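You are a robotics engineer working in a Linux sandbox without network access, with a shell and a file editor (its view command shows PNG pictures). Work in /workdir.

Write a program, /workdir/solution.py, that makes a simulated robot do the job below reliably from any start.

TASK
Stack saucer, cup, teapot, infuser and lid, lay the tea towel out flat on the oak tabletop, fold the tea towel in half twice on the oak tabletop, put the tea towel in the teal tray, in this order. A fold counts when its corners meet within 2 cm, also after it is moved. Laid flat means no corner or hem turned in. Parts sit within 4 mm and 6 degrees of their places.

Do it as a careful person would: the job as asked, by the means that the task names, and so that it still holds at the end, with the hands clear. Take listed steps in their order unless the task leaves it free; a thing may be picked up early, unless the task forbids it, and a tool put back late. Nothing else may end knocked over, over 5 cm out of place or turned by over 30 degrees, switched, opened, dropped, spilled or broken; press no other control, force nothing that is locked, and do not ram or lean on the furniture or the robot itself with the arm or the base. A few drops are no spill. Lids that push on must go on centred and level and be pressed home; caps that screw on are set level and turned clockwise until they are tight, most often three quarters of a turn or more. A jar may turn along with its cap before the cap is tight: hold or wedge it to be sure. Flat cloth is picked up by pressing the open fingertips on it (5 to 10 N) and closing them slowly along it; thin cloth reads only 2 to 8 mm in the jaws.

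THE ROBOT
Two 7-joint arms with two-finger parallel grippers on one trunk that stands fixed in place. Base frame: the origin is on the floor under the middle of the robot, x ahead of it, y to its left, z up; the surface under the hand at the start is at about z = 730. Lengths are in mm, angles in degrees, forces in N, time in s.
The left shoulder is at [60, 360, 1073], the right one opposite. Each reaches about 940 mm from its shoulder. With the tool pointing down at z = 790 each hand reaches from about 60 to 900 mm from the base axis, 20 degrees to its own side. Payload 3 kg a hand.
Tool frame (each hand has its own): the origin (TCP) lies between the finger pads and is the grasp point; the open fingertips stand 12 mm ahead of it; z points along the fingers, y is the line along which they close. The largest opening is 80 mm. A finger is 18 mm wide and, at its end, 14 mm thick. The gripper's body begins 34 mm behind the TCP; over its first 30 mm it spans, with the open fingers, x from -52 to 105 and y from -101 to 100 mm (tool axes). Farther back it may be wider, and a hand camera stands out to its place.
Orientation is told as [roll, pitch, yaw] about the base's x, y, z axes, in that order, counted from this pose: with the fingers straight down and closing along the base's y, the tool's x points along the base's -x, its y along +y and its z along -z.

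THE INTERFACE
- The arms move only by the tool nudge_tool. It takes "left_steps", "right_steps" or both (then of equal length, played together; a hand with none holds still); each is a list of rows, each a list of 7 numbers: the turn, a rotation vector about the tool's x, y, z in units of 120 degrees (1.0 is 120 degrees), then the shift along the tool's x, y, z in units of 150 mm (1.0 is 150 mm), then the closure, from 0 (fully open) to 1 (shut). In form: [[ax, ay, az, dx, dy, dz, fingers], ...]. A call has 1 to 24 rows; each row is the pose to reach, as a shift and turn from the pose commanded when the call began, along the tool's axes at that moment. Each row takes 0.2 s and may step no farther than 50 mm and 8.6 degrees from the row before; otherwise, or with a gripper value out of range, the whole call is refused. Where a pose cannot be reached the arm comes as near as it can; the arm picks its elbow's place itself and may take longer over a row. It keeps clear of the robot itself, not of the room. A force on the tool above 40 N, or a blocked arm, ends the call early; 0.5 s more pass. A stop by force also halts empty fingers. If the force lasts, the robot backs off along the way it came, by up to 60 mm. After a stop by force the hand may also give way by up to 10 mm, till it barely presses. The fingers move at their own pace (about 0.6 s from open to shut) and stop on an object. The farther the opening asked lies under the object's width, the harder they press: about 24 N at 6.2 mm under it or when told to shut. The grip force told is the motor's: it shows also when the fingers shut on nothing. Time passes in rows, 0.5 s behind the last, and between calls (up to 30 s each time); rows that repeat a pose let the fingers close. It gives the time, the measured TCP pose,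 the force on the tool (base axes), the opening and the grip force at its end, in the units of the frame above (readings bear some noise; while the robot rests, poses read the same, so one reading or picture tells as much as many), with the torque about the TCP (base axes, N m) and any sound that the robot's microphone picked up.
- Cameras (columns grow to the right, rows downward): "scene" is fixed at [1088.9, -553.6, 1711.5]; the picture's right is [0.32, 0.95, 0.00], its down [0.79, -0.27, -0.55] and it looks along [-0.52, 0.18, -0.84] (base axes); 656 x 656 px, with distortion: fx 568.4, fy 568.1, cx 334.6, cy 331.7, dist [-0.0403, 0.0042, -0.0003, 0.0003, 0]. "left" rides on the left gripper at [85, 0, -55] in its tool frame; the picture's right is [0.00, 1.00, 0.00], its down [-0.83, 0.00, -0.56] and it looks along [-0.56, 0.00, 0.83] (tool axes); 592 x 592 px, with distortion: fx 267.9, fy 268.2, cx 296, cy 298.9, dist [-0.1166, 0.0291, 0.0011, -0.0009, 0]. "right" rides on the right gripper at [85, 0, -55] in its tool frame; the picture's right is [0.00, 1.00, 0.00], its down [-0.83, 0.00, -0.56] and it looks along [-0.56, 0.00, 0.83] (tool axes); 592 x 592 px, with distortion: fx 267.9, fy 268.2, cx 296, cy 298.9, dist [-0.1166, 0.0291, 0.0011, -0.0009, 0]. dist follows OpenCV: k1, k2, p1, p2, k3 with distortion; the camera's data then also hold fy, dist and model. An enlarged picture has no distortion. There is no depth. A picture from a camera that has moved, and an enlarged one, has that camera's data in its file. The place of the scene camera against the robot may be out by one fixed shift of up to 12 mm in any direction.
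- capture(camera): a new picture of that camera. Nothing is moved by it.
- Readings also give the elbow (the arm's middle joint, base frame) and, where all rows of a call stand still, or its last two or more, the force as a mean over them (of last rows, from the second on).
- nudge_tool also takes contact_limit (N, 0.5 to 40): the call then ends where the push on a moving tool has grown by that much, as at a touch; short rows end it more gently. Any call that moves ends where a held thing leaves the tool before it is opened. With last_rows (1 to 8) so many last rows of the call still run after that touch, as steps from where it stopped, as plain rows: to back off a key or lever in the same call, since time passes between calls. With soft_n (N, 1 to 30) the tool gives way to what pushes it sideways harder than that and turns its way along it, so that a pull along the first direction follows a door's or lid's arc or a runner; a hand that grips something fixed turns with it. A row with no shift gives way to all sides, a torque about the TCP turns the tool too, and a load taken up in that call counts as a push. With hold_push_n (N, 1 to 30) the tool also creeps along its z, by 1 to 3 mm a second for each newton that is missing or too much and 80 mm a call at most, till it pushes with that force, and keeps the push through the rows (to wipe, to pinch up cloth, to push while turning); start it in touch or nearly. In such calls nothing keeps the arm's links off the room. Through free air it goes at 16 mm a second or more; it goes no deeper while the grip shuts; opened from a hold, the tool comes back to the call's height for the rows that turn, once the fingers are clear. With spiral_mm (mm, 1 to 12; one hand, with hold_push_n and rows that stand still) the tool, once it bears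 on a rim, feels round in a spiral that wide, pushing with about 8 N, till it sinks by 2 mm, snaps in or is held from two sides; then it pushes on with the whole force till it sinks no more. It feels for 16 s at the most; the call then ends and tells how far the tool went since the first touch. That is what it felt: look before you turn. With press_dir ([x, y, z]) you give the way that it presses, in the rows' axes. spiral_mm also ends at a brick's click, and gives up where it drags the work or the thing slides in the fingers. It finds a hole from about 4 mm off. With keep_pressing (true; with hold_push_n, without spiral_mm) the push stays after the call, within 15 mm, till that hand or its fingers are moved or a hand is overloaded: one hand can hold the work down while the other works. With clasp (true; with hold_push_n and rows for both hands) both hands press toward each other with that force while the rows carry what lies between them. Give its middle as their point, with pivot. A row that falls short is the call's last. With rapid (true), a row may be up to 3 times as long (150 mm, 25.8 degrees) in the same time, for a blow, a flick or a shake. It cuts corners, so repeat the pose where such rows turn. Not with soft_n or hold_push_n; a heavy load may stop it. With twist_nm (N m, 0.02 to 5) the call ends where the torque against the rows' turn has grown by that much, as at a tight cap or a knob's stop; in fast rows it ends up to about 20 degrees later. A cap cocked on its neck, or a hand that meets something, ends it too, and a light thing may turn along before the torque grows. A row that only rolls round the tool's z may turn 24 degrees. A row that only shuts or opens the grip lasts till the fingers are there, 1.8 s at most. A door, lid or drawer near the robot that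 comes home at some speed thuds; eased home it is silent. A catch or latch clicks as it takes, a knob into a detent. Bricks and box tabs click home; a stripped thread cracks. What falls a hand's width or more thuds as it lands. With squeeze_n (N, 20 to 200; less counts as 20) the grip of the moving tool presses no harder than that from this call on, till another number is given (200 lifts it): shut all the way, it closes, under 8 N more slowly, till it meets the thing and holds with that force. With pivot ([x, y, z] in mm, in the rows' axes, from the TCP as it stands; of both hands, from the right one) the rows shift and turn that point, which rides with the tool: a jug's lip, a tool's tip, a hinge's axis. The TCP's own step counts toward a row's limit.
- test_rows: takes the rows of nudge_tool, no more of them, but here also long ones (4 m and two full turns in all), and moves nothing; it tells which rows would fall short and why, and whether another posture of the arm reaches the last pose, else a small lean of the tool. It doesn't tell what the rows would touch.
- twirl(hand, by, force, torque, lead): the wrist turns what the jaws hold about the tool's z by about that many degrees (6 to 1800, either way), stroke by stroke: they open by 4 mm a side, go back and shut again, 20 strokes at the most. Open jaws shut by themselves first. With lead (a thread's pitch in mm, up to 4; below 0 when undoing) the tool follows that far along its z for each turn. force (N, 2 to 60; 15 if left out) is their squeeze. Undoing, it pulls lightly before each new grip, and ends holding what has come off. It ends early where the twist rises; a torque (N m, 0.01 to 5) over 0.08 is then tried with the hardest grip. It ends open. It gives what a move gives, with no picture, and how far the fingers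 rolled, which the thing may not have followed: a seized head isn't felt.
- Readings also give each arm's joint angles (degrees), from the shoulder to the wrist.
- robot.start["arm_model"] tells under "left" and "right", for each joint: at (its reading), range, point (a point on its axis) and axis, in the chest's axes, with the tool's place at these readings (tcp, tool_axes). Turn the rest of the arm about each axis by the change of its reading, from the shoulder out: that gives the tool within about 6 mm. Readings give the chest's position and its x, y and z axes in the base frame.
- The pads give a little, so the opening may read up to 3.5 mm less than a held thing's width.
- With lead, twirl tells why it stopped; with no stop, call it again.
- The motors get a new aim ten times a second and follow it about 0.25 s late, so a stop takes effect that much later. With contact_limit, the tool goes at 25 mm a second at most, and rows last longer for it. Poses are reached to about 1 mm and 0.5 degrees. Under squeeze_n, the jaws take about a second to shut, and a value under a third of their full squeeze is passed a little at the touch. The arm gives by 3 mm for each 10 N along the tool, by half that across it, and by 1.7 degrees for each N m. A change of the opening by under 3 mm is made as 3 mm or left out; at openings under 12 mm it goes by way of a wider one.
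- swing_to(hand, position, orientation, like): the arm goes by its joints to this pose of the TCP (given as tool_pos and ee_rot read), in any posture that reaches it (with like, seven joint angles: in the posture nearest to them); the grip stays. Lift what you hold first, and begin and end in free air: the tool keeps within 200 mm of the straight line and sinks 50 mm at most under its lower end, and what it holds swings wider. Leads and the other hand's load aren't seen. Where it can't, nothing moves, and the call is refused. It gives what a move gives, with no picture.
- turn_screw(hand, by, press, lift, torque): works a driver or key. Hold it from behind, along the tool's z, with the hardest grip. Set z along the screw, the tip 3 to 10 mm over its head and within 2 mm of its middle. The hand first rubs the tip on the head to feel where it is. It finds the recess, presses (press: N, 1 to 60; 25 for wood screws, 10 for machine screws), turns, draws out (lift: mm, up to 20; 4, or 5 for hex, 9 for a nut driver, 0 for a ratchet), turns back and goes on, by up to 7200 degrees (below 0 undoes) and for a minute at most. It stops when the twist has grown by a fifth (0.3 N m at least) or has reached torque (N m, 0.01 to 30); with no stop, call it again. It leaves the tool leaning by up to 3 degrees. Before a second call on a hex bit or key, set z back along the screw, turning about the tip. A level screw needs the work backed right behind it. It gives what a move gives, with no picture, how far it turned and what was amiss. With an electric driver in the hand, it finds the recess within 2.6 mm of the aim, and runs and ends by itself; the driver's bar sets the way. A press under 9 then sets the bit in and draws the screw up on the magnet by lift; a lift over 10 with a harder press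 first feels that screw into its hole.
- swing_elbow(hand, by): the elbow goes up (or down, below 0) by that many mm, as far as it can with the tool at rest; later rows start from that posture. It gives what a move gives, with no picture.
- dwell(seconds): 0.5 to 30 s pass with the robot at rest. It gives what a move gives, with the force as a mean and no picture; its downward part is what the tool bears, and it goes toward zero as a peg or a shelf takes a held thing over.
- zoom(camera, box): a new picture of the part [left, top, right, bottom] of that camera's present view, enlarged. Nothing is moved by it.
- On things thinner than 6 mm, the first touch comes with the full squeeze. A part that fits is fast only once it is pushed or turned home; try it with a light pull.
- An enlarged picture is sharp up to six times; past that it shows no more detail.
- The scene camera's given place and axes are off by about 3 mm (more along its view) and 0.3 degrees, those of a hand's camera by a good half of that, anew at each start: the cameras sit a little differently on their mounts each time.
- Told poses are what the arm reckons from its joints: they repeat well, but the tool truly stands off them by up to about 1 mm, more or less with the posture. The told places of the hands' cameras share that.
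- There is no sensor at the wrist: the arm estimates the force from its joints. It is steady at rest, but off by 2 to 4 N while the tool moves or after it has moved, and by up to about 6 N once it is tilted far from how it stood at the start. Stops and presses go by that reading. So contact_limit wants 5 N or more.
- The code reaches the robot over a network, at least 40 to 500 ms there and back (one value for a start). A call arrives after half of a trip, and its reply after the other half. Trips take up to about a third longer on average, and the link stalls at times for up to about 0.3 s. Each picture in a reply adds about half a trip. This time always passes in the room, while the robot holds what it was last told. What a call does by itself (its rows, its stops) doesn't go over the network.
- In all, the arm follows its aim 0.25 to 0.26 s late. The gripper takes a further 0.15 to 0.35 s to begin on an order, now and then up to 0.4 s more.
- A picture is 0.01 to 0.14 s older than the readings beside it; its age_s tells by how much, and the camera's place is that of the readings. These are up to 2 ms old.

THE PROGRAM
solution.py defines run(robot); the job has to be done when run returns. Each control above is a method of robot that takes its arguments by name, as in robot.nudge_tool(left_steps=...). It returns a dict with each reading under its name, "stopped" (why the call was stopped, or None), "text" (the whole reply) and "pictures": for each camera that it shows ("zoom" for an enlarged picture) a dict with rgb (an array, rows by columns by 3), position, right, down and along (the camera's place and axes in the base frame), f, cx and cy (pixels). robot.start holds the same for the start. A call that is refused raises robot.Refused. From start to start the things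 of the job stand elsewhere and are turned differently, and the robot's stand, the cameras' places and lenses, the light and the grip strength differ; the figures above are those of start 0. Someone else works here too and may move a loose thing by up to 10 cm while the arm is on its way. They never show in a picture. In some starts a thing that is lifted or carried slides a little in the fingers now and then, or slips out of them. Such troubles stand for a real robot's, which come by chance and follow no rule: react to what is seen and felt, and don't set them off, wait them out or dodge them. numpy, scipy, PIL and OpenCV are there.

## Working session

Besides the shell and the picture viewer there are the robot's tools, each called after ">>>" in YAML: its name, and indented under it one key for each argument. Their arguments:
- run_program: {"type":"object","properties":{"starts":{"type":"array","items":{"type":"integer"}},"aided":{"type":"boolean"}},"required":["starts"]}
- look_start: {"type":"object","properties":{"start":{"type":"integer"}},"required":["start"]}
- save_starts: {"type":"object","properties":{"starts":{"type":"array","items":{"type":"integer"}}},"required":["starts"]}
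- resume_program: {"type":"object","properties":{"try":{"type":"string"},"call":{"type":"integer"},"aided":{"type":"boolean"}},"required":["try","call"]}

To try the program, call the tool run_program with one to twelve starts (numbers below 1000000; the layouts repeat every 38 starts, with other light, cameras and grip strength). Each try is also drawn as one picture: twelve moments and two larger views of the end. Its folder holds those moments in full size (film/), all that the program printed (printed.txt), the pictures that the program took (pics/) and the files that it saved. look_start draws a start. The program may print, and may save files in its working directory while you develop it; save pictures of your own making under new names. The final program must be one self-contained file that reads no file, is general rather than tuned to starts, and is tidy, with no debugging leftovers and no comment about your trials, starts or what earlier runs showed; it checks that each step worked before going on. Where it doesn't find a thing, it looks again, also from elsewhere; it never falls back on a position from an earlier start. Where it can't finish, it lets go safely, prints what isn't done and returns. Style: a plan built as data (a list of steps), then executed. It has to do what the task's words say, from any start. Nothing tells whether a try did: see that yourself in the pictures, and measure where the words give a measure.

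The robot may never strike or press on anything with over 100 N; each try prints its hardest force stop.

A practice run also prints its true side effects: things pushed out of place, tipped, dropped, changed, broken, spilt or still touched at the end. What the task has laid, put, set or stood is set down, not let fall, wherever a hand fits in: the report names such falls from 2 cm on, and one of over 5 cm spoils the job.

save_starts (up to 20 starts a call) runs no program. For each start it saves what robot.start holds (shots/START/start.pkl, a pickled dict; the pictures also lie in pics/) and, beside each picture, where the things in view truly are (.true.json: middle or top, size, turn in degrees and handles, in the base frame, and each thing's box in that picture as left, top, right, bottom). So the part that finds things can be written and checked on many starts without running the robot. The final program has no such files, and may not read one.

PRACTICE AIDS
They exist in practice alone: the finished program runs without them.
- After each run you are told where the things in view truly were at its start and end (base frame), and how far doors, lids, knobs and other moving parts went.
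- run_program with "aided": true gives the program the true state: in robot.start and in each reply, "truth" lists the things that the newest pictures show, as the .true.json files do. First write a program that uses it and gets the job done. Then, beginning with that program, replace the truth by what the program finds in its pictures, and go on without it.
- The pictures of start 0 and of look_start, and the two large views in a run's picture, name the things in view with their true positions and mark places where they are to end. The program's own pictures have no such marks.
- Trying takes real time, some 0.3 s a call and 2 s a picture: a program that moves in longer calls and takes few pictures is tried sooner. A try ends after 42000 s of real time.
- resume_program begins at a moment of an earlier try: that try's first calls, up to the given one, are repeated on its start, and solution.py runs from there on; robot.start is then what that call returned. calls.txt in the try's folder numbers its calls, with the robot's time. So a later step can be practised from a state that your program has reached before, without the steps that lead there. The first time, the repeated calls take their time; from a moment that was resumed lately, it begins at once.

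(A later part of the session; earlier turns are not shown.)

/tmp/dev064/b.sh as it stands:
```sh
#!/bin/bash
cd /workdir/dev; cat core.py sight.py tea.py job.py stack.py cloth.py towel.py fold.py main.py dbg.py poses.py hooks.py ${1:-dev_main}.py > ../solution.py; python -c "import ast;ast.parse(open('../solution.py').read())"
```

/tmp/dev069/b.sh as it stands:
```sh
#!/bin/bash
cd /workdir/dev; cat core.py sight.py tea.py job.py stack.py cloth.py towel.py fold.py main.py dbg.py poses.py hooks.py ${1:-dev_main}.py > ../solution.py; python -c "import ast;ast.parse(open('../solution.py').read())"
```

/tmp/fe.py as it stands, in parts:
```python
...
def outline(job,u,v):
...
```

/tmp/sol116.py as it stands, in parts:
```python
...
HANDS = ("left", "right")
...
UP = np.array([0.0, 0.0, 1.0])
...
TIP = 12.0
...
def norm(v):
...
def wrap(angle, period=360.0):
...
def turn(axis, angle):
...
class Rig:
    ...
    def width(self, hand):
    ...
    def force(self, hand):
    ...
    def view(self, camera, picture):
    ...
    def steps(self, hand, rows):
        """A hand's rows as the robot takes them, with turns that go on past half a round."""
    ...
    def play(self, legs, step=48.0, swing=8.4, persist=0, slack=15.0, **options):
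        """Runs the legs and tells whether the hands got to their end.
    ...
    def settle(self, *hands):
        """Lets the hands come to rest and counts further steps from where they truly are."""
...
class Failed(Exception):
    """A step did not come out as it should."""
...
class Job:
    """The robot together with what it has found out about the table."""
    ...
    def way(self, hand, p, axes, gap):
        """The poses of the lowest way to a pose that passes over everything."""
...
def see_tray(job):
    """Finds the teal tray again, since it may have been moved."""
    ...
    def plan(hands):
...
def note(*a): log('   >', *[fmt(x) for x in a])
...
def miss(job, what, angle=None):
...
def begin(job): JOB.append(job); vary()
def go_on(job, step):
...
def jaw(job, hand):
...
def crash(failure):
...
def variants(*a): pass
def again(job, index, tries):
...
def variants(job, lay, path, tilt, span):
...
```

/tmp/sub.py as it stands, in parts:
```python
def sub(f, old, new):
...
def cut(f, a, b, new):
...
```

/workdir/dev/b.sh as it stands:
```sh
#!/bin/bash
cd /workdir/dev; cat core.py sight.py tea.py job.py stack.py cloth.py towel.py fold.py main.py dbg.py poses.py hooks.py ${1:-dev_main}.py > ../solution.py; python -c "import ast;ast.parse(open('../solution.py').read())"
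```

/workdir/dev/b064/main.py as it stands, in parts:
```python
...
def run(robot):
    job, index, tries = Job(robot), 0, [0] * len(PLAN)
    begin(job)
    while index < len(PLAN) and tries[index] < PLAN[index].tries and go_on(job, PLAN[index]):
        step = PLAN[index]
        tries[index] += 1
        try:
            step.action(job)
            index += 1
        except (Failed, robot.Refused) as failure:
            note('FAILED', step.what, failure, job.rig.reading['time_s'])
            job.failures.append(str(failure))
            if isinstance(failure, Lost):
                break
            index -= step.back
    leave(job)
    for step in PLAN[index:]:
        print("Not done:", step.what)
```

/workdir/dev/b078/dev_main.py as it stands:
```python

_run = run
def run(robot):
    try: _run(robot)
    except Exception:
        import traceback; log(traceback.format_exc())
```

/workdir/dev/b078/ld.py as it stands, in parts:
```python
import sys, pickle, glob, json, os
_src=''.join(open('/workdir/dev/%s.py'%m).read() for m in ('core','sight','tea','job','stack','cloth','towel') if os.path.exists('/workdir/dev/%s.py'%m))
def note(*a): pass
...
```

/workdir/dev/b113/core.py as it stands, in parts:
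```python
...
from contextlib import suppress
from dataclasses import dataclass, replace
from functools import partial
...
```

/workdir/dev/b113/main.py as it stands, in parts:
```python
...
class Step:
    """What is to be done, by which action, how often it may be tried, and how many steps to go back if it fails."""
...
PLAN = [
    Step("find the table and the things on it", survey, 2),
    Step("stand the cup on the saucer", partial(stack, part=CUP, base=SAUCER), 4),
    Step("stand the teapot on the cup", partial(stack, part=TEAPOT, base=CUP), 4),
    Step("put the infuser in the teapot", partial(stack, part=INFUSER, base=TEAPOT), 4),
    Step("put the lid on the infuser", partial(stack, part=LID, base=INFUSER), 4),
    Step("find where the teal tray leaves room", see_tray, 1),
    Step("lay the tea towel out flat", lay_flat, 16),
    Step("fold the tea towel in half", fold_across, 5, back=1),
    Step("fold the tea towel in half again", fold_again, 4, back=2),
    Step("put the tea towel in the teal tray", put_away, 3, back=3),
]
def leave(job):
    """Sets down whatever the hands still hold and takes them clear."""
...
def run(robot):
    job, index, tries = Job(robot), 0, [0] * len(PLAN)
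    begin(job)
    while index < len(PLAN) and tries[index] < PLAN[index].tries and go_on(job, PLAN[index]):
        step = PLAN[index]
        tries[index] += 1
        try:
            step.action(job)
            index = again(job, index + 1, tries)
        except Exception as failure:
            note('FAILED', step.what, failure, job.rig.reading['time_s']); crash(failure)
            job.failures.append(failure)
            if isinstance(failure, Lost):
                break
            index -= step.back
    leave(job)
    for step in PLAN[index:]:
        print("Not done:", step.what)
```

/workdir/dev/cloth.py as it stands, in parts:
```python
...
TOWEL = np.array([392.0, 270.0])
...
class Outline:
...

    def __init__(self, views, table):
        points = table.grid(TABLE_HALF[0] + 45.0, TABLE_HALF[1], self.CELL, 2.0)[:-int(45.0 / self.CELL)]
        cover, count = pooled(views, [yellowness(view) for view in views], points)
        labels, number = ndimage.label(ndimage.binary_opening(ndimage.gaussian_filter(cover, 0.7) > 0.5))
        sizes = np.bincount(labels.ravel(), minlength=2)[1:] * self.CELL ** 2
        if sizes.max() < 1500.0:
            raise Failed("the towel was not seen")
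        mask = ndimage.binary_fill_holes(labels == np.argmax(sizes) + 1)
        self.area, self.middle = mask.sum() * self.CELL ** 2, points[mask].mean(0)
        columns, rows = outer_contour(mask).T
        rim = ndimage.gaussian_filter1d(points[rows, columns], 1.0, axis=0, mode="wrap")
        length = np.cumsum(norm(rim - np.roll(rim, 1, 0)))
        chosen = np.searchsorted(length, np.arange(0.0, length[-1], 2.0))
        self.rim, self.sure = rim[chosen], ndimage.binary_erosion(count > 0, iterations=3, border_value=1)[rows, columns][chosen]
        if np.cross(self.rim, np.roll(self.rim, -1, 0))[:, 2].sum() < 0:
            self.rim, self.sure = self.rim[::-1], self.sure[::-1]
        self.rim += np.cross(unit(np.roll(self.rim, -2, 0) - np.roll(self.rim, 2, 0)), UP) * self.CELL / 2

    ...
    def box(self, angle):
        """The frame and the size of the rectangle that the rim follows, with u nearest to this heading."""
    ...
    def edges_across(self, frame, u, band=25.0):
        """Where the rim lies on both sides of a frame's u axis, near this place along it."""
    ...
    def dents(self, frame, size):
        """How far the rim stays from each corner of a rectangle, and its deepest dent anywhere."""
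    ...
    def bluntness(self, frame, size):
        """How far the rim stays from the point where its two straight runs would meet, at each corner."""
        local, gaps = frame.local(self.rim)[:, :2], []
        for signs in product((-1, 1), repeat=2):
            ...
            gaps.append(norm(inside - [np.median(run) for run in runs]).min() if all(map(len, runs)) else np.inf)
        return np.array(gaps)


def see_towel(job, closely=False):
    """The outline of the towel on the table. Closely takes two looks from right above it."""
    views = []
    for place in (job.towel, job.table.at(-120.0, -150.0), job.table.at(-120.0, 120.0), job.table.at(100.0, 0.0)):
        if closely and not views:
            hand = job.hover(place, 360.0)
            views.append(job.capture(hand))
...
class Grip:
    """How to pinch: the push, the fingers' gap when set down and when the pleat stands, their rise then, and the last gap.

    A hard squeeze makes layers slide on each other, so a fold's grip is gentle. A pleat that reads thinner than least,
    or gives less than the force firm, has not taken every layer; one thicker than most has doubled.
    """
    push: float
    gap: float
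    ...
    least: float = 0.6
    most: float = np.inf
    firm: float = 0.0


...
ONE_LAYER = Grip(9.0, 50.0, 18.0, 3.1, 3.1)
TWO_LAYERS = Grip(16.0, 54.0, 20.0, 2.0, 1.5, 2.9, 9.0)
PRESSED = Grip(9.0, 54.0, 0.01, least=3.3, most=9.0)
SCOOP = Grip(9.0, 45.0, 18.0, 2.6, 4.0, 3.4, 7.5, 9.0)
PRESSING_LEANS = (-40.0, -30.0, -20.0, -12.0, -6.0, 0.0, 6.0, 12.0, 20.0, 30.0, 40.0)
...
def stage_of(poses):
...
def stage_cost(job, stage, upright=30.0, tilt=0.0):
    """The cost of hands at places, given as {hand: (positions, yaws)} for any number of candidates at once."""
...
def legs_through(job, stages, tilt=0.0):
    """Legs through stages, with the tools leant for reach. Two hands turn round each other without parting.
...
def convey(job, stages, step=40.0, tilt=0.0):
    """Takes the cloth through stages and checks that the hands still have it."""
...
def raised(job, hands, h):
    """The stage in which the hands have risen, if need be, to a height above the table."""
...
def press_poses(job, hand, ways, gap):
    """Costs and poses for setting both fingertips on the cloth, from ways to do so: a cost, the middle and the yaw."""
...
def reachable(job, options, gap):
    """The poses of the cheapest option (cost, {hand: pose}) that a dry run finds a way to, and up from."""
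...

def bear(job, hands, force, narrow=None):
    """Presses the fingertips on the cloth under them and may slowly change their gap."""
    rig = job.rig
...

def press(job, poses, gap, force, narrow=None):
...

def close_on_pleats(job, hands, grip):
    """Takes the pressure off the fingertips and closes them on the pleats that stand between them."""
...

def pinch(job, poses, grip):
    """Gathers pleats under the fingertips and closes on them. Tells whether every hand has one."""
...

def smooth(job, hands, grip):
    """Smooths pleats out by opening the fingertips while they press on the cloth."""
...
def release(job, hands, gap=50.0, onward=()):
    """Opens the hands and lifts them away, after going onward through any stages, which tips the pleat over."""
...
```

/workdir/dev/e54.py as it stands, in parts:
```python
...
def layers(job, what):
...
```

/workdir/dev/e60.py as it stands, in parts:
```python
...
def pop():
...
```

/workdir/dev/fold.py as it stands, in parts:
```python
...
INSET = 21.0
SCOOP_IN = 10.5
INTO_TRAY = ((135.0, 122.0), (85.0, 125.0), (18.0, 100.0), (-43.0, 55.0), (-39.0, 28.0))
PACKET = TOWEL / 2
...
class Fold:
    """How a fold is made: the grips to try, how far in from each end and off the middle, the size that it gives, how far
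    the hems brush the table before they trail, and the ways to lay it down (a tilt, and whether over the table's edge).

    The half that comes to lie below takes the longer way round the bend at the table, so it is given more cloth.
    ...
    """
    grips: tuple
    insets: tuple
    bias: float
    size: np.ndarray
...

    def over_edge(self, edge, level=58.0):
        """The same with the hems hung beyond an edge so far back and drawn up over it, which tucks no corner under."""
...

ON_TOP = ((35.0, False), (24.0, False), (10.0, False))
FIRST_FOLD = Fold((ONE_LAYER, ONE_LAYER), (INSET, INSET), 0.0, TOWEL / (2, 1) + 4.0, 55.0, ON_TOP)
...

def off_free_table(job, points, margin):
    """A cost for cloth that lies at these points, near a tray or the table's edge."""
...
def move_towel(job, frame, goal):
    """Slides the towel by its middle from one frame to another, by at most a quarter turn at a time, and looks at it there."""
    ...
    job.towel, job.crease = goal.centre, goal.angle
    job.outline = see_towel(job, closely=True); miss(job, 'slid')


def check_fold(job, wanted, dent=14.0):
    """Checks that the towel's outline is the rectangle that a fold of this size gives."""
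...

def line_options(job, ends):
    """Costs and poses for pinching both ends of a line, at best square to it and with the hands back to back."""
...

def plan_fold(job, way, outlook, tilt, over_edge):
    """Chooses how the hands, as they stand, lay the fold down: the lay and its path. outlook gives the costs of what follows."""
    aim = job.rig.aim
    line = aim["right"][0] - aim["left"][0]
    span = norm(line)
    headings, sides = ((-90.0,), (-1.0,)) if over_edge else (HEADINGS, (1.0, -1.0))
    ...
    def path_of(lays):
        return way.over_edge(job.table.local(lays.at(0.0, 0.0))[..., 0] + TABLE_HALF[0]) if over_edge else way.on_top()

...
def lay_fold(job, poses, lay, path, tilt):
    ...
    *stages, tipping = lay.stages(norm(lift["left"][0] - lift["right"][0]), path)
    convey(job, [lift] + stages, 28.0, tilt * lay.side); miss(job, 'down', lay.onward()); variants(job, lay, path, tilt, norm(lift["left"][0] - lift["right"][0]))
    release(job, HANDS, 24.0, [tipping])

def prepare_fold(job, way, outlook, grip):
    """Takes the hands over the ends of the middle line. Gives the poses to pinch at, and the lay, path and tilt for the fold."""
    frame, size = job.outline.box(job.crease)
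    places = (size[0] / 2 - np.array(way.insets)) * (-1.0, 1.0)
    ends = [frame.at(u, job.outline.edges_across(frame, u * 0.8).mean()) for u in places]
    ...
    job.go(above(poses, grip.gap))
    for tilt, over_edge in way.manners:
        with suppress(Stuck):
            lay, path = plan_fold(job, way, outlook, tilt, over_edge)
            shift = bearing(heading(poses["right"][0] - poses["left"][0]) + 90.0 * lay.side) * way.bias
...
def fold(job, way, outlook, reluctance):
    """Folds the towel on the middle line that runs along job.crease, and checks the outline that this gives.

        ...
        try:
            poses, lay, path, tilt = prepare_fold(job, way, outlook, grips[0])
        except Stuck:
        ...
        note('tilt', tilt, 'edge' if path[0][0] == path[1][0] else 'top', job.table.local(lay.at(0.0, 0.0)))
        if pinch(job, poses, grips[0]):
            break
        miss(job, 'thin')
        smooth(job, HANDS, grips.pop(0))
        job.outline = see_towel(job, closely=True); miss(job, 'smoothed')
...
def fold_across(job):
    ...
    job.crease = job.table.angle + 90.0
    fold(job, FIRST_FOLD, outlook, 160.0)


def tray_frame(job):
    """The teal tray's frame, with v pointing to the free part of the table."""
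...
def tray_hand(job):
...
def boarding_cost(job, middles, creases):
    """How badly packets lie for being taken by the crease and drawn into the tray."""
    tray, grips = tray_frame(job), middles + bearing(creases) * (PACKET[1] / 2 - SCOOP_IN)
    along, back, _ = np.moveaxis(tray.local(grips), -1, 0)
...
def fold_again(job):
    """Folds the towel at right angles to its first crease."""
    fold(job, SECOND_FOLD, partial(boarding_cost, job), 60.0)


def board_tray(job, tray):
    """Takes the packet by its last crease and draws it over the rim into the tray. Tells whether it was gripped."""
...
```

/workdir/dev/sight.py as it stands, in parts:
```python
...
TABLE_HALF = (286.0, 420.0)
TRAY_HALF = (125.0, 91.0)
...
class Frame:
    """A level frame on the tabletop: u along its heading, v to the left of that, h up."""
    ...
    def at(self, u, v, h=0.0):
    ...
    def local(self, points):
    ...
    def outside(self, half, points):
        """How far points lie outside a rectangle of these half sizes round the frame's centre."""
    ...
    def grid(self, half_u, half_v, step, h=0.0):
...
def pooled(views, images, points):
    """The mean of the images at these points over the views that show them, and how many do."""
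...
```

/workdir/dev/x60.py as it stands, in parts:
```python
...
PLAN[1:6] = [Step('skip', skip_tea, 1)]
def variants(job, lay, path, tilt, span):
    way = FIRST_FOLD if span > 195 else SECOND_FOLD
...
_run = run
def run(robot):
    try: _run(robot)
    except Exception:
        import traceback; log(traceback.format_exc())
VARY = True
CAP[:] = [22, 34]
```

```bash
cd /workdir; mkdir -p dev/b123; cp dev/{core,sight,tea,job,stack,cloth,towel,fold,main}.py dev/b123/; python - <<'E'
exec(open('/tmp/sub.py').read())
# --- cloth
sub('cloth.py','''    def __init__(self, views, table):
        points =''','''    def __init__(self, views, table):
        self.views = views
        points =''')
sub('cloth.py','''        return np.array(gaps)


def see_towel''','''        return np.array(gaps)

    def ruffling(self, frame, size):
        """How strongly ridges and hems show in the shading inside a packet's rectangle, short of its crease."""
        shade, _ = pooled(self.views, [view.tones[..., 2].copy() for view in self.views], frame.grid(*(size / 2 - 16.0), 1.0, 10.0)[:-8])
        return np.percentile(np.abs(ndimage.gaussian_filter(shade, 1.5) - ndimage.gaussian_filter(shade, 4.5, mode="nearest")), 99.5)


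def see_towel''')
sub('cloth.py','''A pleat that reads thinner than least,
    or gives less than the force firm, has not taken every layer; one thicker than most has doubled.''','''A pleat that reads thinner than least
    has not taken every layer; one thicker than most has doubled.''')
sub('cloth.py','''    most: float = np.inf
    firm: float = 0.0
''','''    most: float = np.inf
''')
sub('cloth.py','SCOOP = Grip(9.0, 45.0, 18.0, 2.6, 4.0, 3.4, 7.5, 9.0)','SCOOP = Grip(6.0, 34.0, 12.0, 1.5, 2.0, 2.9, 9.0)')
sub('cloth.py','''def bear(job, hands, force, narrow=None):
    """Presses the fingertips on the cloth under them and may slowly change their gap."""''','''def bear(job, hands, force, narrow=None):
    """Presses the fingertips on the cloth under them and may slowly change their gap."""''')
cut('cloth.py','def close_on_pleats','def pinch(','''def close_on_pleats(job, hands, grip, shift=0.0):
    """Takes the pressure off the fingertips and closes them on the pleats that stand between them."""
    rig = job.rig
    risen = {hand: rig.aim[hand][0] + UP * grip.rise for hand in hands}
    give = {hand: 0.4 * np.clip(rig.force(hand)[2], 0.0, grip.push) for hand in hands}
    rig.play([dict({hand: (risen[hand] + UP * give[hand],) for hand in hands}, rows=2)])
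    rig.settle(*hands)
    closing = dict({hand: (risen[hand] + shift, None, grip.shut) for hand in hands}, rows=3)
    rig.play([{hand: (risen[hand],) for hand in hands}, closing, dict.fromkeys(hands, ())], persist=2)


def has_pleat(job, hand, grip):
    return grip.least < job.rig.width(hand) < grip.most


''')
sub('cloth.py','''def smooth(job, hands, grip):''','''def scoop(job, hand, pose, inward):
    """Pins a packet with one fingertip and sweeps its crease up against that with the other, so that no layer is dragged.

    The tool is tilted a little, which brings the sweeping finger down to the table. Tells whether it has all the layers.
    """
    rig, (p, axes) = job.rig, pose
    tilted = turn(np.cross(inward, UP), 6.0) @ axes
    press(job, {hand: (p + TIP * (axes - tilted)[:, 2] + UP * 4.0, tilted)}, SCOOP.gap, SCOOP.push)
    p, axes = rig.aim[hand]
    sweep = {hand: (p + inward * (SCOOP.gap - SCOOP.narrow) / 2, None, SCOOP.narrow), "rows": 7}
    rig.play([sweep], persist=3, hold_push_n=SCOOP.push, press_dir=[float(x) for x in -axes[2]])
    rig.settle(hand); note('swept', rig.width(hand), rig.reading[hand + '_finger_force']); jaw(job, hand)
    close_on_pleats(job, [hand], SCOOP, inward * 3.0)
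    note('scoop', job.rig.width(hand), job.rig.reading[hand + '_finger_force'], 'towel')
    return has_pleat(job, hand, SCOOP)


def smooth(job, hands, grip):''')
# --- fold
sub('fold.py','''SCOOP_IN = 10.5
INTO_TRAY = ((135.0, 122.0), (85.0, 125.0), (18.0, 100.0), (-43.0, 55.0), (-39.0, 28.0))''','''SCOOPS = ((24.0, 0.0), (26.5, -9.0), (22.0, 9.0))
INTO_TRAY = ((135.0, 122.0), (85.0, 125.0), (18.0, 100.0), (-45.0, 55.0), (-41.0, 28.0))''')
sub('fold.py','''    """How a fold is made: the grips to try, how far in from each end and off the middle, the size that it gives, how far
    the hems brush the table before they trail, and the ways to lay it down (a tilt, and whether over the table's edge).
''','''    """How a fold is made: the grips to try, each so far in from both ends, how far off the middle, the size that it gives,
    how far the hems brush the table before they trail, and the ways to lay it down (a tilt, and for one over the table's
    edge the height of the hands).
''')
sub('fold.py','''    grips: tuple
    insets: tuple
''','''    grips: tuple
''')
sub('fold.py','def over_edge(self, edge, level=58.0):','def over_edge(self, edge, level):')
cut('fold.py','ON_TOP = (','def off_free_table','''ON_TOP = ((35.0, None), (24.0, None), (10.0, None))
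FIRST_FOLD = Fold(((ONE_LAYER, INSET, INSET),) * 2, 0.0, TOWEL / (2, 1) + 4.0, 55.0, ON_TOP)
SECOND_FOLD = Fold(((TWO_LAYERS, 26.0, 17.0), (TWO_LAYERS, 19.0, 24.0), (PRESSED, 26.0, 17.0), (TWO_LAYERS, 34.0, 31.0),
                    (PRESSED, 17.0, 25.0), (TWO_LAYERS, 13.0, 12.0)),
                   2.5, PACKET[::-1] + 4.0, 85.0, ((48.0, 76.0), (35.0, 58.0), (22.0, 58.0), *ON_TOP))


''')
cut('fold.py','def check_fold','def line_options','''def check_fold(job, wanted, dent=14.0, blunt=np.inf, ruffled=np.inf):
    """Checks that the towel shows as the rectangle that a fold of this size gives, with sharp corners and a smooth top."""
    frame, size = job.outline.box(job.crease)
    corners, deepest = job.outline.dents(frame, size)
    note('fold', job.table.local(job.towel), job.table.local(frame.centre), frame.angle - job.table.angle, size, corners, deepest, 'b', job.outline.bluntness(frame, size), 'r', 1000 * job.outline.ruffling(frame, size), 'towel'); miss(job, 'fold')
    if np.any(np.abs(size - wanted) > (11.5, 15.0)) or corners.max() > dent or deepest > dent - 2.0:
        raise Failed("the towel's edges do not meet")
    if job.outline.bluntness(frame, size).max() > blunt or job.outline.ruffling(frame, size) > ruffled:
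        raise Failed("a layer of the towel lies out of line")


def check_packet(job, dent=14.0):
    check_fold(job, SECOND_FOLD.size, dent, 9.5, 0.04)


''')
sub('fold.py','def plan_fold(job, way, outlook, tilt, over_edge):','def plan_fold(job, way, outlook, tilt, level):')
sub('fold.py','''    aim = job.rig.aim
    line = aim["right"][0] - aim["left"][0]
    span = norm(line)''','''    aim, over_edge = job.rig.aim, level is not None
    line = aim["right"][0] - aim["left"][0]
    span = norm(line)''')
sub('fold.py','way.over_edge(job.table.local(lays.at(0.0, 0.0))[..., 0] + TABLE_HALF[0]) if','way.over_edge(job.table.local(lays.at(0.0, 0.0))[..., 0] + TABLE_HALF[0], level) if')
sub('fold.py','''; variants(job, lay, path, tilt, norm(lift["left"][0] - lift["right"][0]))''','')
sub('fold.py','def prepare_fold(job, way, outlook, grip):','def prepare_fold(job, way, outlook, grip, *insets):')
sub('fold.py','np.array(way.insets)','np.array(insets)')
sub('fold.py','''    for tilt, over_edge in way.manners:
        with suppress(Stuck):
            lay, path = plan_fold(job, way, outlook, tilt, over_edge)''','''    for tilt, level in way.manners:
        with suppress(Stuck):
            lay, path = plan_fold(job, way, outlook, tilt, level)''')
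sub('fold.py','along job.crease, and checks the outline that this gives.','along job.crease, and looks at what this gives.')
sub('fold.py','prepare_fold(job, way, outlook, grips[0])','prepare_fold(job, way, outlook, *grips[0])')
sub('fold.py','if pinch(job, poses, grips[0]):','if pinch(job, poses, grips[0][0]):')
sub('fold.py','smooth(job, HANDS, grips.pop(0))','smooth(job, HANDS, grips.pop(0)[0])')
sub('fold.py','''    job.outline = see_towel(job, closely=True)
    check_fold(job, way.size)
''','''    job.outline = see_towel(job, closely=True)
''')
sub('fold.py','''    fold(job, FIRST_FOLD, outlook, 160.0)
''','''    fold(job, FIRST_FOLD, outlook, 160.0)
    check_fold(job, FIRST_FOLD.size)
''')
sub('fold.py','(PACKET[1] / 2 - SCOOP_IN)','(PACKET[1] / 2 - 10.0)')
sub('fold.py','''partial(boarding_cost, job), 60.0)
''','''partial(boarding_cost, job), 60.0)
    check_packet(job)
''')
s=open('/workdir/dev/fold.py').read(); s=s[:s.index('def board_tray')]+'''def board_tray(job, tray, depth, aside):
    """Takes the packet by its last crease, so deep and so far off its middle, and draws it over the rim into the tray.

    Tells whether it was gripped.
    """
    hand, (frame, size) = tray_hand(job), job.outline.box(job.crease)
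    places = tray.at(np.arange(-100.0, 101.0, 20.0), 235.0)
    costs = boarding_cost(job, places, tray.angle - 90.0)
    note('boarding', boarding_cost(job, frame.centre, frame.angle), costs.min(), tray.local(frame.centre), wrap(frame.angle - tray.angle + 90.0))
    if boarding_cost(job, frame.centre, frame.angle) > costs.min() + 16.0:
        move_towel(job, frame, Frame(places[np.argmin(costs)], tray.angle - 90.0))
        frame, size = job.outline.box(job.crease)
    edge = -job.outline.edges_across(Frame(frame.centre, frame.angle + 90.0), aside, 15.0)[0]
    grip = frame.at(edge - depth + SCOOP.gap / 2, aside); note('edge', edge - size[0] / 2)
    along, back, _ = tray.local(grip)
    path = [tray.at(along, max(back - 60.0, 160.0), 120.0)] + [tray.at(aside, v, h) for v, h in INTO_TRAY]

    def stages_of(poses):
        p, yaw = stage_of(poses)[hand]
        return [{hand: (p + UP * 25.0, yaw)}] + [{hand: (q, yaw + tray.angle - 90.0 - frame.angle)} for q in path]

    options = press_poses(job, hand, [(0.0, grip, frame.angle + 90.0)], SCOOP.gap)
    poses = reachable(job, [(cost + sum(stage_cost(job, x) for x in stages_of(poses)[1:5]), poses) for cost, poses in options], SCOOP.gap)
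    gripped = scoop(job, hand, poses[hand], -frame.u)
    miss(job, 'scoop')
    if gripped:
        down, (lift, *stages) = raised(job, [hand], 0.0), stages_of(job.rig.aim)
        job.rig.play(legs_through(job, [lift]), step=20.0, persist=2)
        gripped = has_pleat(job, hand, SCOOP)
        note('lifted', job.rig.width(hand), job.rig.reading[hand + "_finger_force"])
        if gripped:
            convey(job, stages, step=20.0); miss(job, 'in'); note('carried', job.rig.width(hand), job.rig.reading[hand + "_finger_force"])
            job.towel = tray.centre
        else:
            job.rig.play(legs_through(job, [down]), step=20.0, persist=2)
    release(job, [hand], 26.0)
    return gripped


def put_away(job):
    """Puts the packet in the tray and checks that it lies there as it was folded."""
    see_tray(job)
    tray = tray_frame(job)
    for depth, aside in SCOOPS:
        gripped = board_tray(job, tray, depth, aside)
        job.outline = see_towel(job, closely=True)
        if gripped:
            break
        check_packet(job)
    else:
        raise Failed("the packet was not gripped")
    note('tray', tray.local(job.outline.rim).min(0)[:2], tray.local(job.outline.rim).max(0)[:2], 'towel'); miss(job, 'tray')
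    if tray.outside(TRAY_HALF, job.outline.rim).max() > 3.0:
        raise Failed("the towel does not lie inside the tray")
    job.crease = tray.angle - 90.0
    check_packet(job, 10.5)
'''
open('/workdir/dev/fold.py','w').write(s)
E
cat dev/stack.py | sed -n 150,261p; cat dev/mock.py | sed -n 1,95p | cut -c1-170 | tail -45
```

```text
def pick(job, hand, part, p, axes):
    """Closes the hand on a part at a pose. Gives how far the tool stands from that pose, in its own axes."""
    rig, gap, wanted = job.rig, part.jaws[0], p
    job.park(other(hand))
    above = p + job.placings[part].axis * 20.0
    job.go({hand: (above + UP * 30.0, axes, gap)})
    clear = rig.move(hand, (above,), (), step=15.0, contact_limit=8.0)
    if clear and part is TEAPOT:
        rig.move(hand, (p - UP * 7.0,), step=8.0, contact_limit=5.0)
        wanted = p = at_height(p, rig.pose(hand)[0][2] + 2.0)
    if clear and rig.move(hand, (p,), step=8.0, contact_limit=8.0):
        rig.move(hand, (None, None, 0.0))
    if not holds(rig, hand, part):
        let_go(job, hand, gap)
        raise Failed("the %s was not gripped" % part.name)
    return axes.T @ (rig.pose(hand)[0] - wanted) * [1.0, 0.0, 1.0]


def carry(job, hand, part, p, axes):
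    """Takes the held part to a pose of the tool, no higher than needed."""
    rig = job.rig
    here, now = rig.aim[hand]
    posts = job.posts(skip=[part])
    track = np.linspace(here, p, 12)[:, None, :2]
    near = np.linalg.norm(track - posts[:, :2], axis=-1).min(0) < posts[:, 2] + part.grip[0] + 90.0
    z = max(p[2], here[2] + 25.0, posts[near, 3].max(initial=0.0) + part.grip[1] + 15.0)
    across = rig.route(hand, (at_height(here, z), now), (at_height(p, z), axes))
    rig.move(hand, (here + UP * 12.0,), (at_height(here, z),), *across, (p,), (), step=28.0, swing=6.0)
    if not holds(rig, hand, part):
        job.under.pop(part, None)
        job.placings[part] = Placing(at_height(rig.pose(hand)[0], TABLE_Z), UP)
        let_go(job, hand, part.jaws[0])
        find_again(job, part)
        raise Failed("the %s slipped out of the fingers" % part.name)


def lower(job, hand, p, axes, beyond):
    """Lowers the held part until it bears on something. Gives the height left to the pose, or None without a touch."""
    rig = job.rig
    rig.move(hand, (at_height(p, rig.aim[hand][0][2]), axes), ())
    if rig.move(hand, (p - UP * beyond,), step=5.0, contact_limit=6.0):
        return None
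    return rig.pose(hand)[0][2] - p[2]


def put_down(job, hand, part, spot, p, axes):
    """Stands the held part on a free spot, for which the tool has this pose."""
    carry(job, hand, part, p + UP * 25.0, axes)
    lower(job, hand, p, axes, 10.0)
    job.under.pop(part, None)
    job.placings[part] = spot
    let_go(job, hand, part.jaws[0])


def take_off(job, part):
    """Takes a part off the stack and back to where it came from."""
    def plan(hands):
        return plan_transfer(job, part, spot, [wrap(spot.handle - job.placings[part].handle)] if part.limbs else (-45.0, 0.0, 45.0), hands)

    spot = job.homes[part]
    hand = plan(HANDS)[0]
    inspect(job, hand, part)
    hand, yaw, side, lean, spin = plan([hand])
    pick(job, hand, part, *grasp_pose(part, job.placings[part], yaw, side, lean))
    put_down(job, hand, part, spot, *grasp_pose(part, spot, yaw + spin, side, lean))


def plan_stacking(job, part, base, hands=HANDS):
    """Chooses hand, grasp and turn for putting a part on its base. Handles end up along the table's depth."""
    handle, spins = job.placings[part].handle, np.arange(-90.0, 91.0, 45.0)
    if part.limbs:
        spins = [wrap(job.table.angle + way - handle) for way in (0.0, 180.0)]
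    if part is TEAPOT:
        spins = [wrap(job.placings[base].handle - handle)]
    return plan_transfer(job, part, seat_of(job, base), spins, hands)


def sits(placing, part, seat, sank_home):
    """Whether a part is on its seat. One that sank home and stands level may have taken its base along a little."""
    off = placing.at(part.height * 0.8) - seat.at(part.height * 0.8)
    note('seated', part, off, placing.tilt())
    shifted_together = sank_home and placing.tilt() < 2.5 and norm(off[:2]) < 14.0
    return placing.tilt() < 3.2 and abs(off[2]) < 6.0 and (norm(off[:2]) < 3.0 or shifted_together)


def stack(job, part, base):
    """Puts a part on its base and checks how it sits."""
    if part in job.under and part in job.homes:
        take_off(job, part)
    hand = plan_stacking(job, part, base)[0]
    inspect(job, hand, base)
    source = job.homes[part] = inspect(job, hand, part, plan_stacking(job, part, base, [hand])[1])
    hand, yaw, side, lean, spin = plan_stacking(job, part, base, [hand])
    grasp = grasp_pose(part, source, yaw, side, lean)
    offset = pick(job, hand, part, *grasp)
    seat = seat_of(job, base)
    p, axes = grasp_pose(part, seat, yaw + spin, side, lean)
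    p = p + axes @ offset
    carry(job, hand, part, p + UP * (base.height - base.seat + 12.0), axes)
    left = lower(job, hand, p, axes, 4.0)
    note('down', part, left, job.capture(hand))
    if left is None or left > 7.0:
        put_down(job, hand, part, source, *grasp)
        raise Failed("the %s did not go into the %s" % (part.name, base.name))
    job.under[part] = base
    job.placings[part] = Placing(seat.foot.copy(), UP, source.handle + spin)
    let_go(job, hand, part.jaws[0])
    if not any(sits(inspect(job, hand, part), part, seat, left < 2.2) for _ in range(2)):
        raise Failed("the %s does not sit on the %s" % (part.name, base.name))
    shift = at_height(job.placings[part].foot - seat.foot, 0.0)
    for below in PARTS[:PARTS.index(part)] if norm(shift) > 3.0 else ():
        job.placings[below].foot += shift
    def towel(s):
        F=s.frames()
        if 'take_next_corner' in F:
            f=F['take_next_corner']; tip=at_height(f['places'][max(f['places'])],730); p=at_height(f['held'],730); w=np.cross(UP,unit(p-tip))*np.sign(np.cross(p-tip,TB.u)
            return np.array([tip,p,tip+w])
        J=G['JOB'][0]
        if 'spread' in F: return rect(-120,G['lane'](J),330,270)
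        if 'gathered_width' in F: return F['gathered_width']['frame'].at(np.array([-99,99,99,-99]),np.array([-120,-120,120,120]))
        def fr(a,b): return Frame(J.towel,J.crease).at(np.array([-a,a,a,-a])/2,np.array([-b,-b,b,b])/2)
        if s.state=='draw_onto_table' and s.rounds==1: return np.array([TB.at(-276,-160),TB.at(60,-160),TB.at(116,-100),TB.at(116,110),TB.at(-276,110)])
        if s.state=='fold_across' or (s.state=='fold_again' and 'bring_within_reach' in F): return fr(199,275)
        if s.state=='fold_again': return fr(140,198)
        if s.state=='put_away': return G['tray_frame'](J).at(np.array([-99,99,99,-99]),np.array([-70,-70,70,70]))
        if s.state=='heap': return TB.at([-70,-105,-20,80,-10],[30,-75,-40,100,70])
        return rect(-120,G['lane'](J),340,270) if s.state=='spread' else rect(-80,G['lane'](J),397,273)
    def capture(s,camera,name=None):
        pic=dict(S['pictures'][camera])
        if camera!='scene':
            p,a=s.pose[camera]; ax=CAMERA_AXES@a.T; pic.update(position=p+a@CAMERA_AT,right=ax[0],down=ax[1],along=ax[2])
        n=pic['rgb'].shape[0]; px=np.stack(np.meshgrid(np.arange(n),np.arange(n)),-1).reshape(-1,1,2).astype(np.float32)
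        xy=cv2.undistortPoints(px,np.array([[pic['f'],0,pic['cx']],[0,pic['fy'],pic['cy']],[0,0,1]]),np.array(pic['dist'],float))[:,0]
        ray=np.c_[xy,np.ones(len(xy))]@np.array([pic['right'],pic['down'],pic['along']]); o=np.array(pic['position'])
        rgb=np.full((n*n,3),90,np.uint8)
        for poly,h,col in((rect(0,0,572,840),0,(185,144,98)),(rect(-71,278,350,240),14,(150,95,62)),(rect(-80,-300,250,182),35,(50,125,125)),(s.towel(),2,(190,200,70))):
            P=o+ray*((730+h-o[2])/np.minimum(ray[:,2:],-1e-3)); m=np.zeros((1500,1500),np.uint8)
            cv2.fillPoly(m,[((poly[:,:2]+[200,900])*16).astype(np.int32)],1,shift=4); ij=np.clip(np.round(P[:,:2]+[200,900]),0,1499).astype(int)
            rgb[m[ij[:,1],ij[:,0]]>0]=col
        F=s.frames()
        if 'take_lowest_corner' in F:
            top=s.pose[F['take_lowest_corner']['holder']][0]; L=400 if F['take_short_edge']['count']==0 else 450; tip=top+[40,-30,-L]
            V=G['View'](dict(pic,rgb=np.zeros((n,n,3),np.uint8))); m=np.full((n,n,3),90,np.uint8)
            for poly in ([tip,tip+[60,60,80],tip+[0,0,200],tip+[-60,-60,80]],): cv2.fillPoly(m,[V.project(np.array(poly)).astype(np.int32)],(190,200,70))
            rgb=m
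        pic['rgb']=rgb.reshape(n,n,3); return s.reply(pictures={name or camera:pic})
    def zoom(s,camera,box): return s.capture(camera,'zoom')
AT=[(-176,230),(-41,230),(47,307),(-106,353),(-193,353)]
G['search_parts']=lambda views,parts,table,taken=():{p:Placing(TB.at(*AT[PARTS.index(p)],4.),UP) for p in parts}
G['handle_heading']=lambda v,p,pl: pl.handle or TB.angle+90
G['fit_part']=lambda v,p,g,search=6.:(Placing(g.foot.copy(),g.axis,g.handle),0.7)
G['mark_match']=lambda *a,**k:0.9
G['study']=lambda job:None; G['START']=N; G['LOOP']=False; G['LIMIT']=900
if 'log' in G:
    cv2.imwrite=lambda *a:None; G['os'].makedirs=lambda *a,**k:None; G['open']=lambda *a:open('/dev/null','wb')
    G['log']=lambda *a: print(*[(str(x)[-700:] if 'Traceback' in str(x) else str(x))[:1500 if 'Traceback' in str(x) else 200] for x in a]) if '-v' in sys.argv or any(k in
m=Mock(); t=time.time(); G['run'](m); print(N,'state',m.state,'sim s',round(m.t),'calls',m.calls,'cpu %.0f'%(time.time()-t))
```

```bash
cd /workdir; python - <<'E'
s=open('dev/main.py').read()
s=s.replace('lay_flat, 16)','lay_flat, 40)').replace('fold_across, 5,','fold_across, 15,').replace('fold_again, 4,','fold_again, 12,').replace('put_away, 3,','put_away, 8,')
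s=s.replace('''    Step("put the tea towel in the teal tray", put_away, 8, back=3),
]
''','''    Step("put the tea towel in the teal tray", put_away, 8, back=3),
]
TIME_LIMIT_S = 9000.0
''')
s=s[:s.index('def run(robot)')]+'''def run(robot):
    """Works through the plan. No new attempt at the towel is begun once the time is up."""
    job, index, tries = Job(robot), 0, [0] * len(PLAN)
    deadline = time.monotonic() + TIME_LIMIT_S
    begin(job)
    while index < len(PLAN) and tries[index] < PLAN[index].tries and go_on(job, PLAN[index]):
        step = PLAN[index]
        if step.action is lay_flat and time.monotonic() > deadline:
            break
        tries[index] += 1
        try:
            step.action(job)
            index = again(job, index + 1, tries)
        except Exception as failure:
            note('FAILED', step.what, failure, job.rig.reading['time_s']); crash(failure)
            print("Could not %s: %s" % (step.what, failure))
            job.failures.append(failure)
            if isinstance(failure, Lost):
                break
            index -= step.back
    leave(job)
    for step in PLAN[index:]:
        print("Not done:", step.what)
'''
open('dev/main.py','w').write(s)
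x=open('dev/x60.py').read()
open('dev/x62.py','w').write(x[:x.index('def variants')]+open('dev/dev_main.py').read()+'CAP[:] = [36, 48]\n')
E
cat > dev/tidy.py <<'E'
import ast,re,sys
DEBUG={'note','miss','study','jaw','variants','begin','crash'}
src=''.join(open('/workdir/dev/%s.py'%m).read() for m in 'core sight tea job stack cloth towel fold main'.split())
src=src.replace(' and go_on(job, PLAN[index])','').replace('index = again(job, index + 1, tries)','index += 1').replace('import dataclass, replace','import dataclass')
lines=src.split('\n'); cuts=[]
for n in ast.walk(ast.parse(src)):
    if isinstance(n,ast.Expr) and isinstance(n.value,ast.Call) and getattr(n.value.func,'id',None) in DEBUG:
        assert n.lineno==n.end_lineno; cuts.append((n.lineno-1,n.col_offset,n.end_col_offset))
for i,a,b in sorted(cuts,reverse=True):
    l=lines[i]; l=l[:a].rstrip().rstrip(';')+l[b:] if l[:a].strip() else l[:a]+l[b:].lstrip('; ')
    lines[i]=l if l.strip() else None if not any(c[0]==i and c[1]<a for c in cuts) else l
head='''"""Stacks the tea things, lays the tea towel out flat, folds it twice and puts it in the teal tray.

The plan at the end of the file lists the steps. Each one finds its things in the pictures, acts, and checks the result.
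"""
'''
out=head+'\n'.join(l for l in lines if l is not None)
if len(sys.argv)>1: out=re.sub(r'TIME_LIMIT_S = [\d.]+','TIME_LIMIT_S = %.1f'%float(sys.argv[1]),out)
ast.parse(out); open('/workdir/dev/final.py','w').write(out)
E
python dev/tidy.py; wc -l dev/final.py; grep -n ";" dev/final.py | grep -v '"""\|^[0-9]*: *[A-Za-z ,.]*;' | cut -c1-150 | head; python -m pyflakes dev/final.py 2>&1 | head
bash dev/b.sh; cd /tmp; (python /workdir/dev/mock.py 3 | tail -7 | cut -c1-300) & (python /workdir/dev/mock.py 18 | tail -7 | cut -c1-300); wait
```

```text
2708 dev/final.py
569:    limbs: points (radius, height) on the handle; a negative radius is on the spout.
python3.13: No module named pyflakes
   > FAILED lay the tea towel out flat a corner or hem of the towel is turned in 395.60
Could not lay the tea towel out flat: a corner or hem of the towel is turned in
18 state put_away sim s 660 calls 345 cpu 40
   > FAILED lay the tea towel out flat a corner or hem of the towel is turned in 382.20
Could not lay the tea towel out flat: a corner or hem of the towel is turned in
3 state put_away sim s 614 calls 333 cpu 41
```

```bash
cd /workdir; bash dev/b.sh x62; tail -20 solution.py
```

```text
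def again(job, index, tries):
    if index == len(PLAN) and LOOP and START >= 0:
        note('DONE', job.rig.reading['time_s']); CYCLE[0] += 1; vary(); tries[:] = [0] * len(PLAN)
        return [step.action for step in PLAN].index(lay_flat)
    return index

def skip_tea(job):
    foot = job.placings[SAUCER].foot.copy()
    for part, placing in list(job.placings.items()):
        if part is not SAUCER: job.placings[replace(part, name=part.name + ' loose')] = placing
    z = 0.0
    for part in PARTS: job.placings[part] = Placing(foot + UP * z, UP, job.placings[part].handle); z += part.seat
PLAN[1:6] = [Step('skip', skip_tea, 1)]

_run = run
def run(robot):
    try: _run(robot)
    except Exception:
        import traceback; log(traceback.format_exc())
CAP[:] = [36, 48]
```

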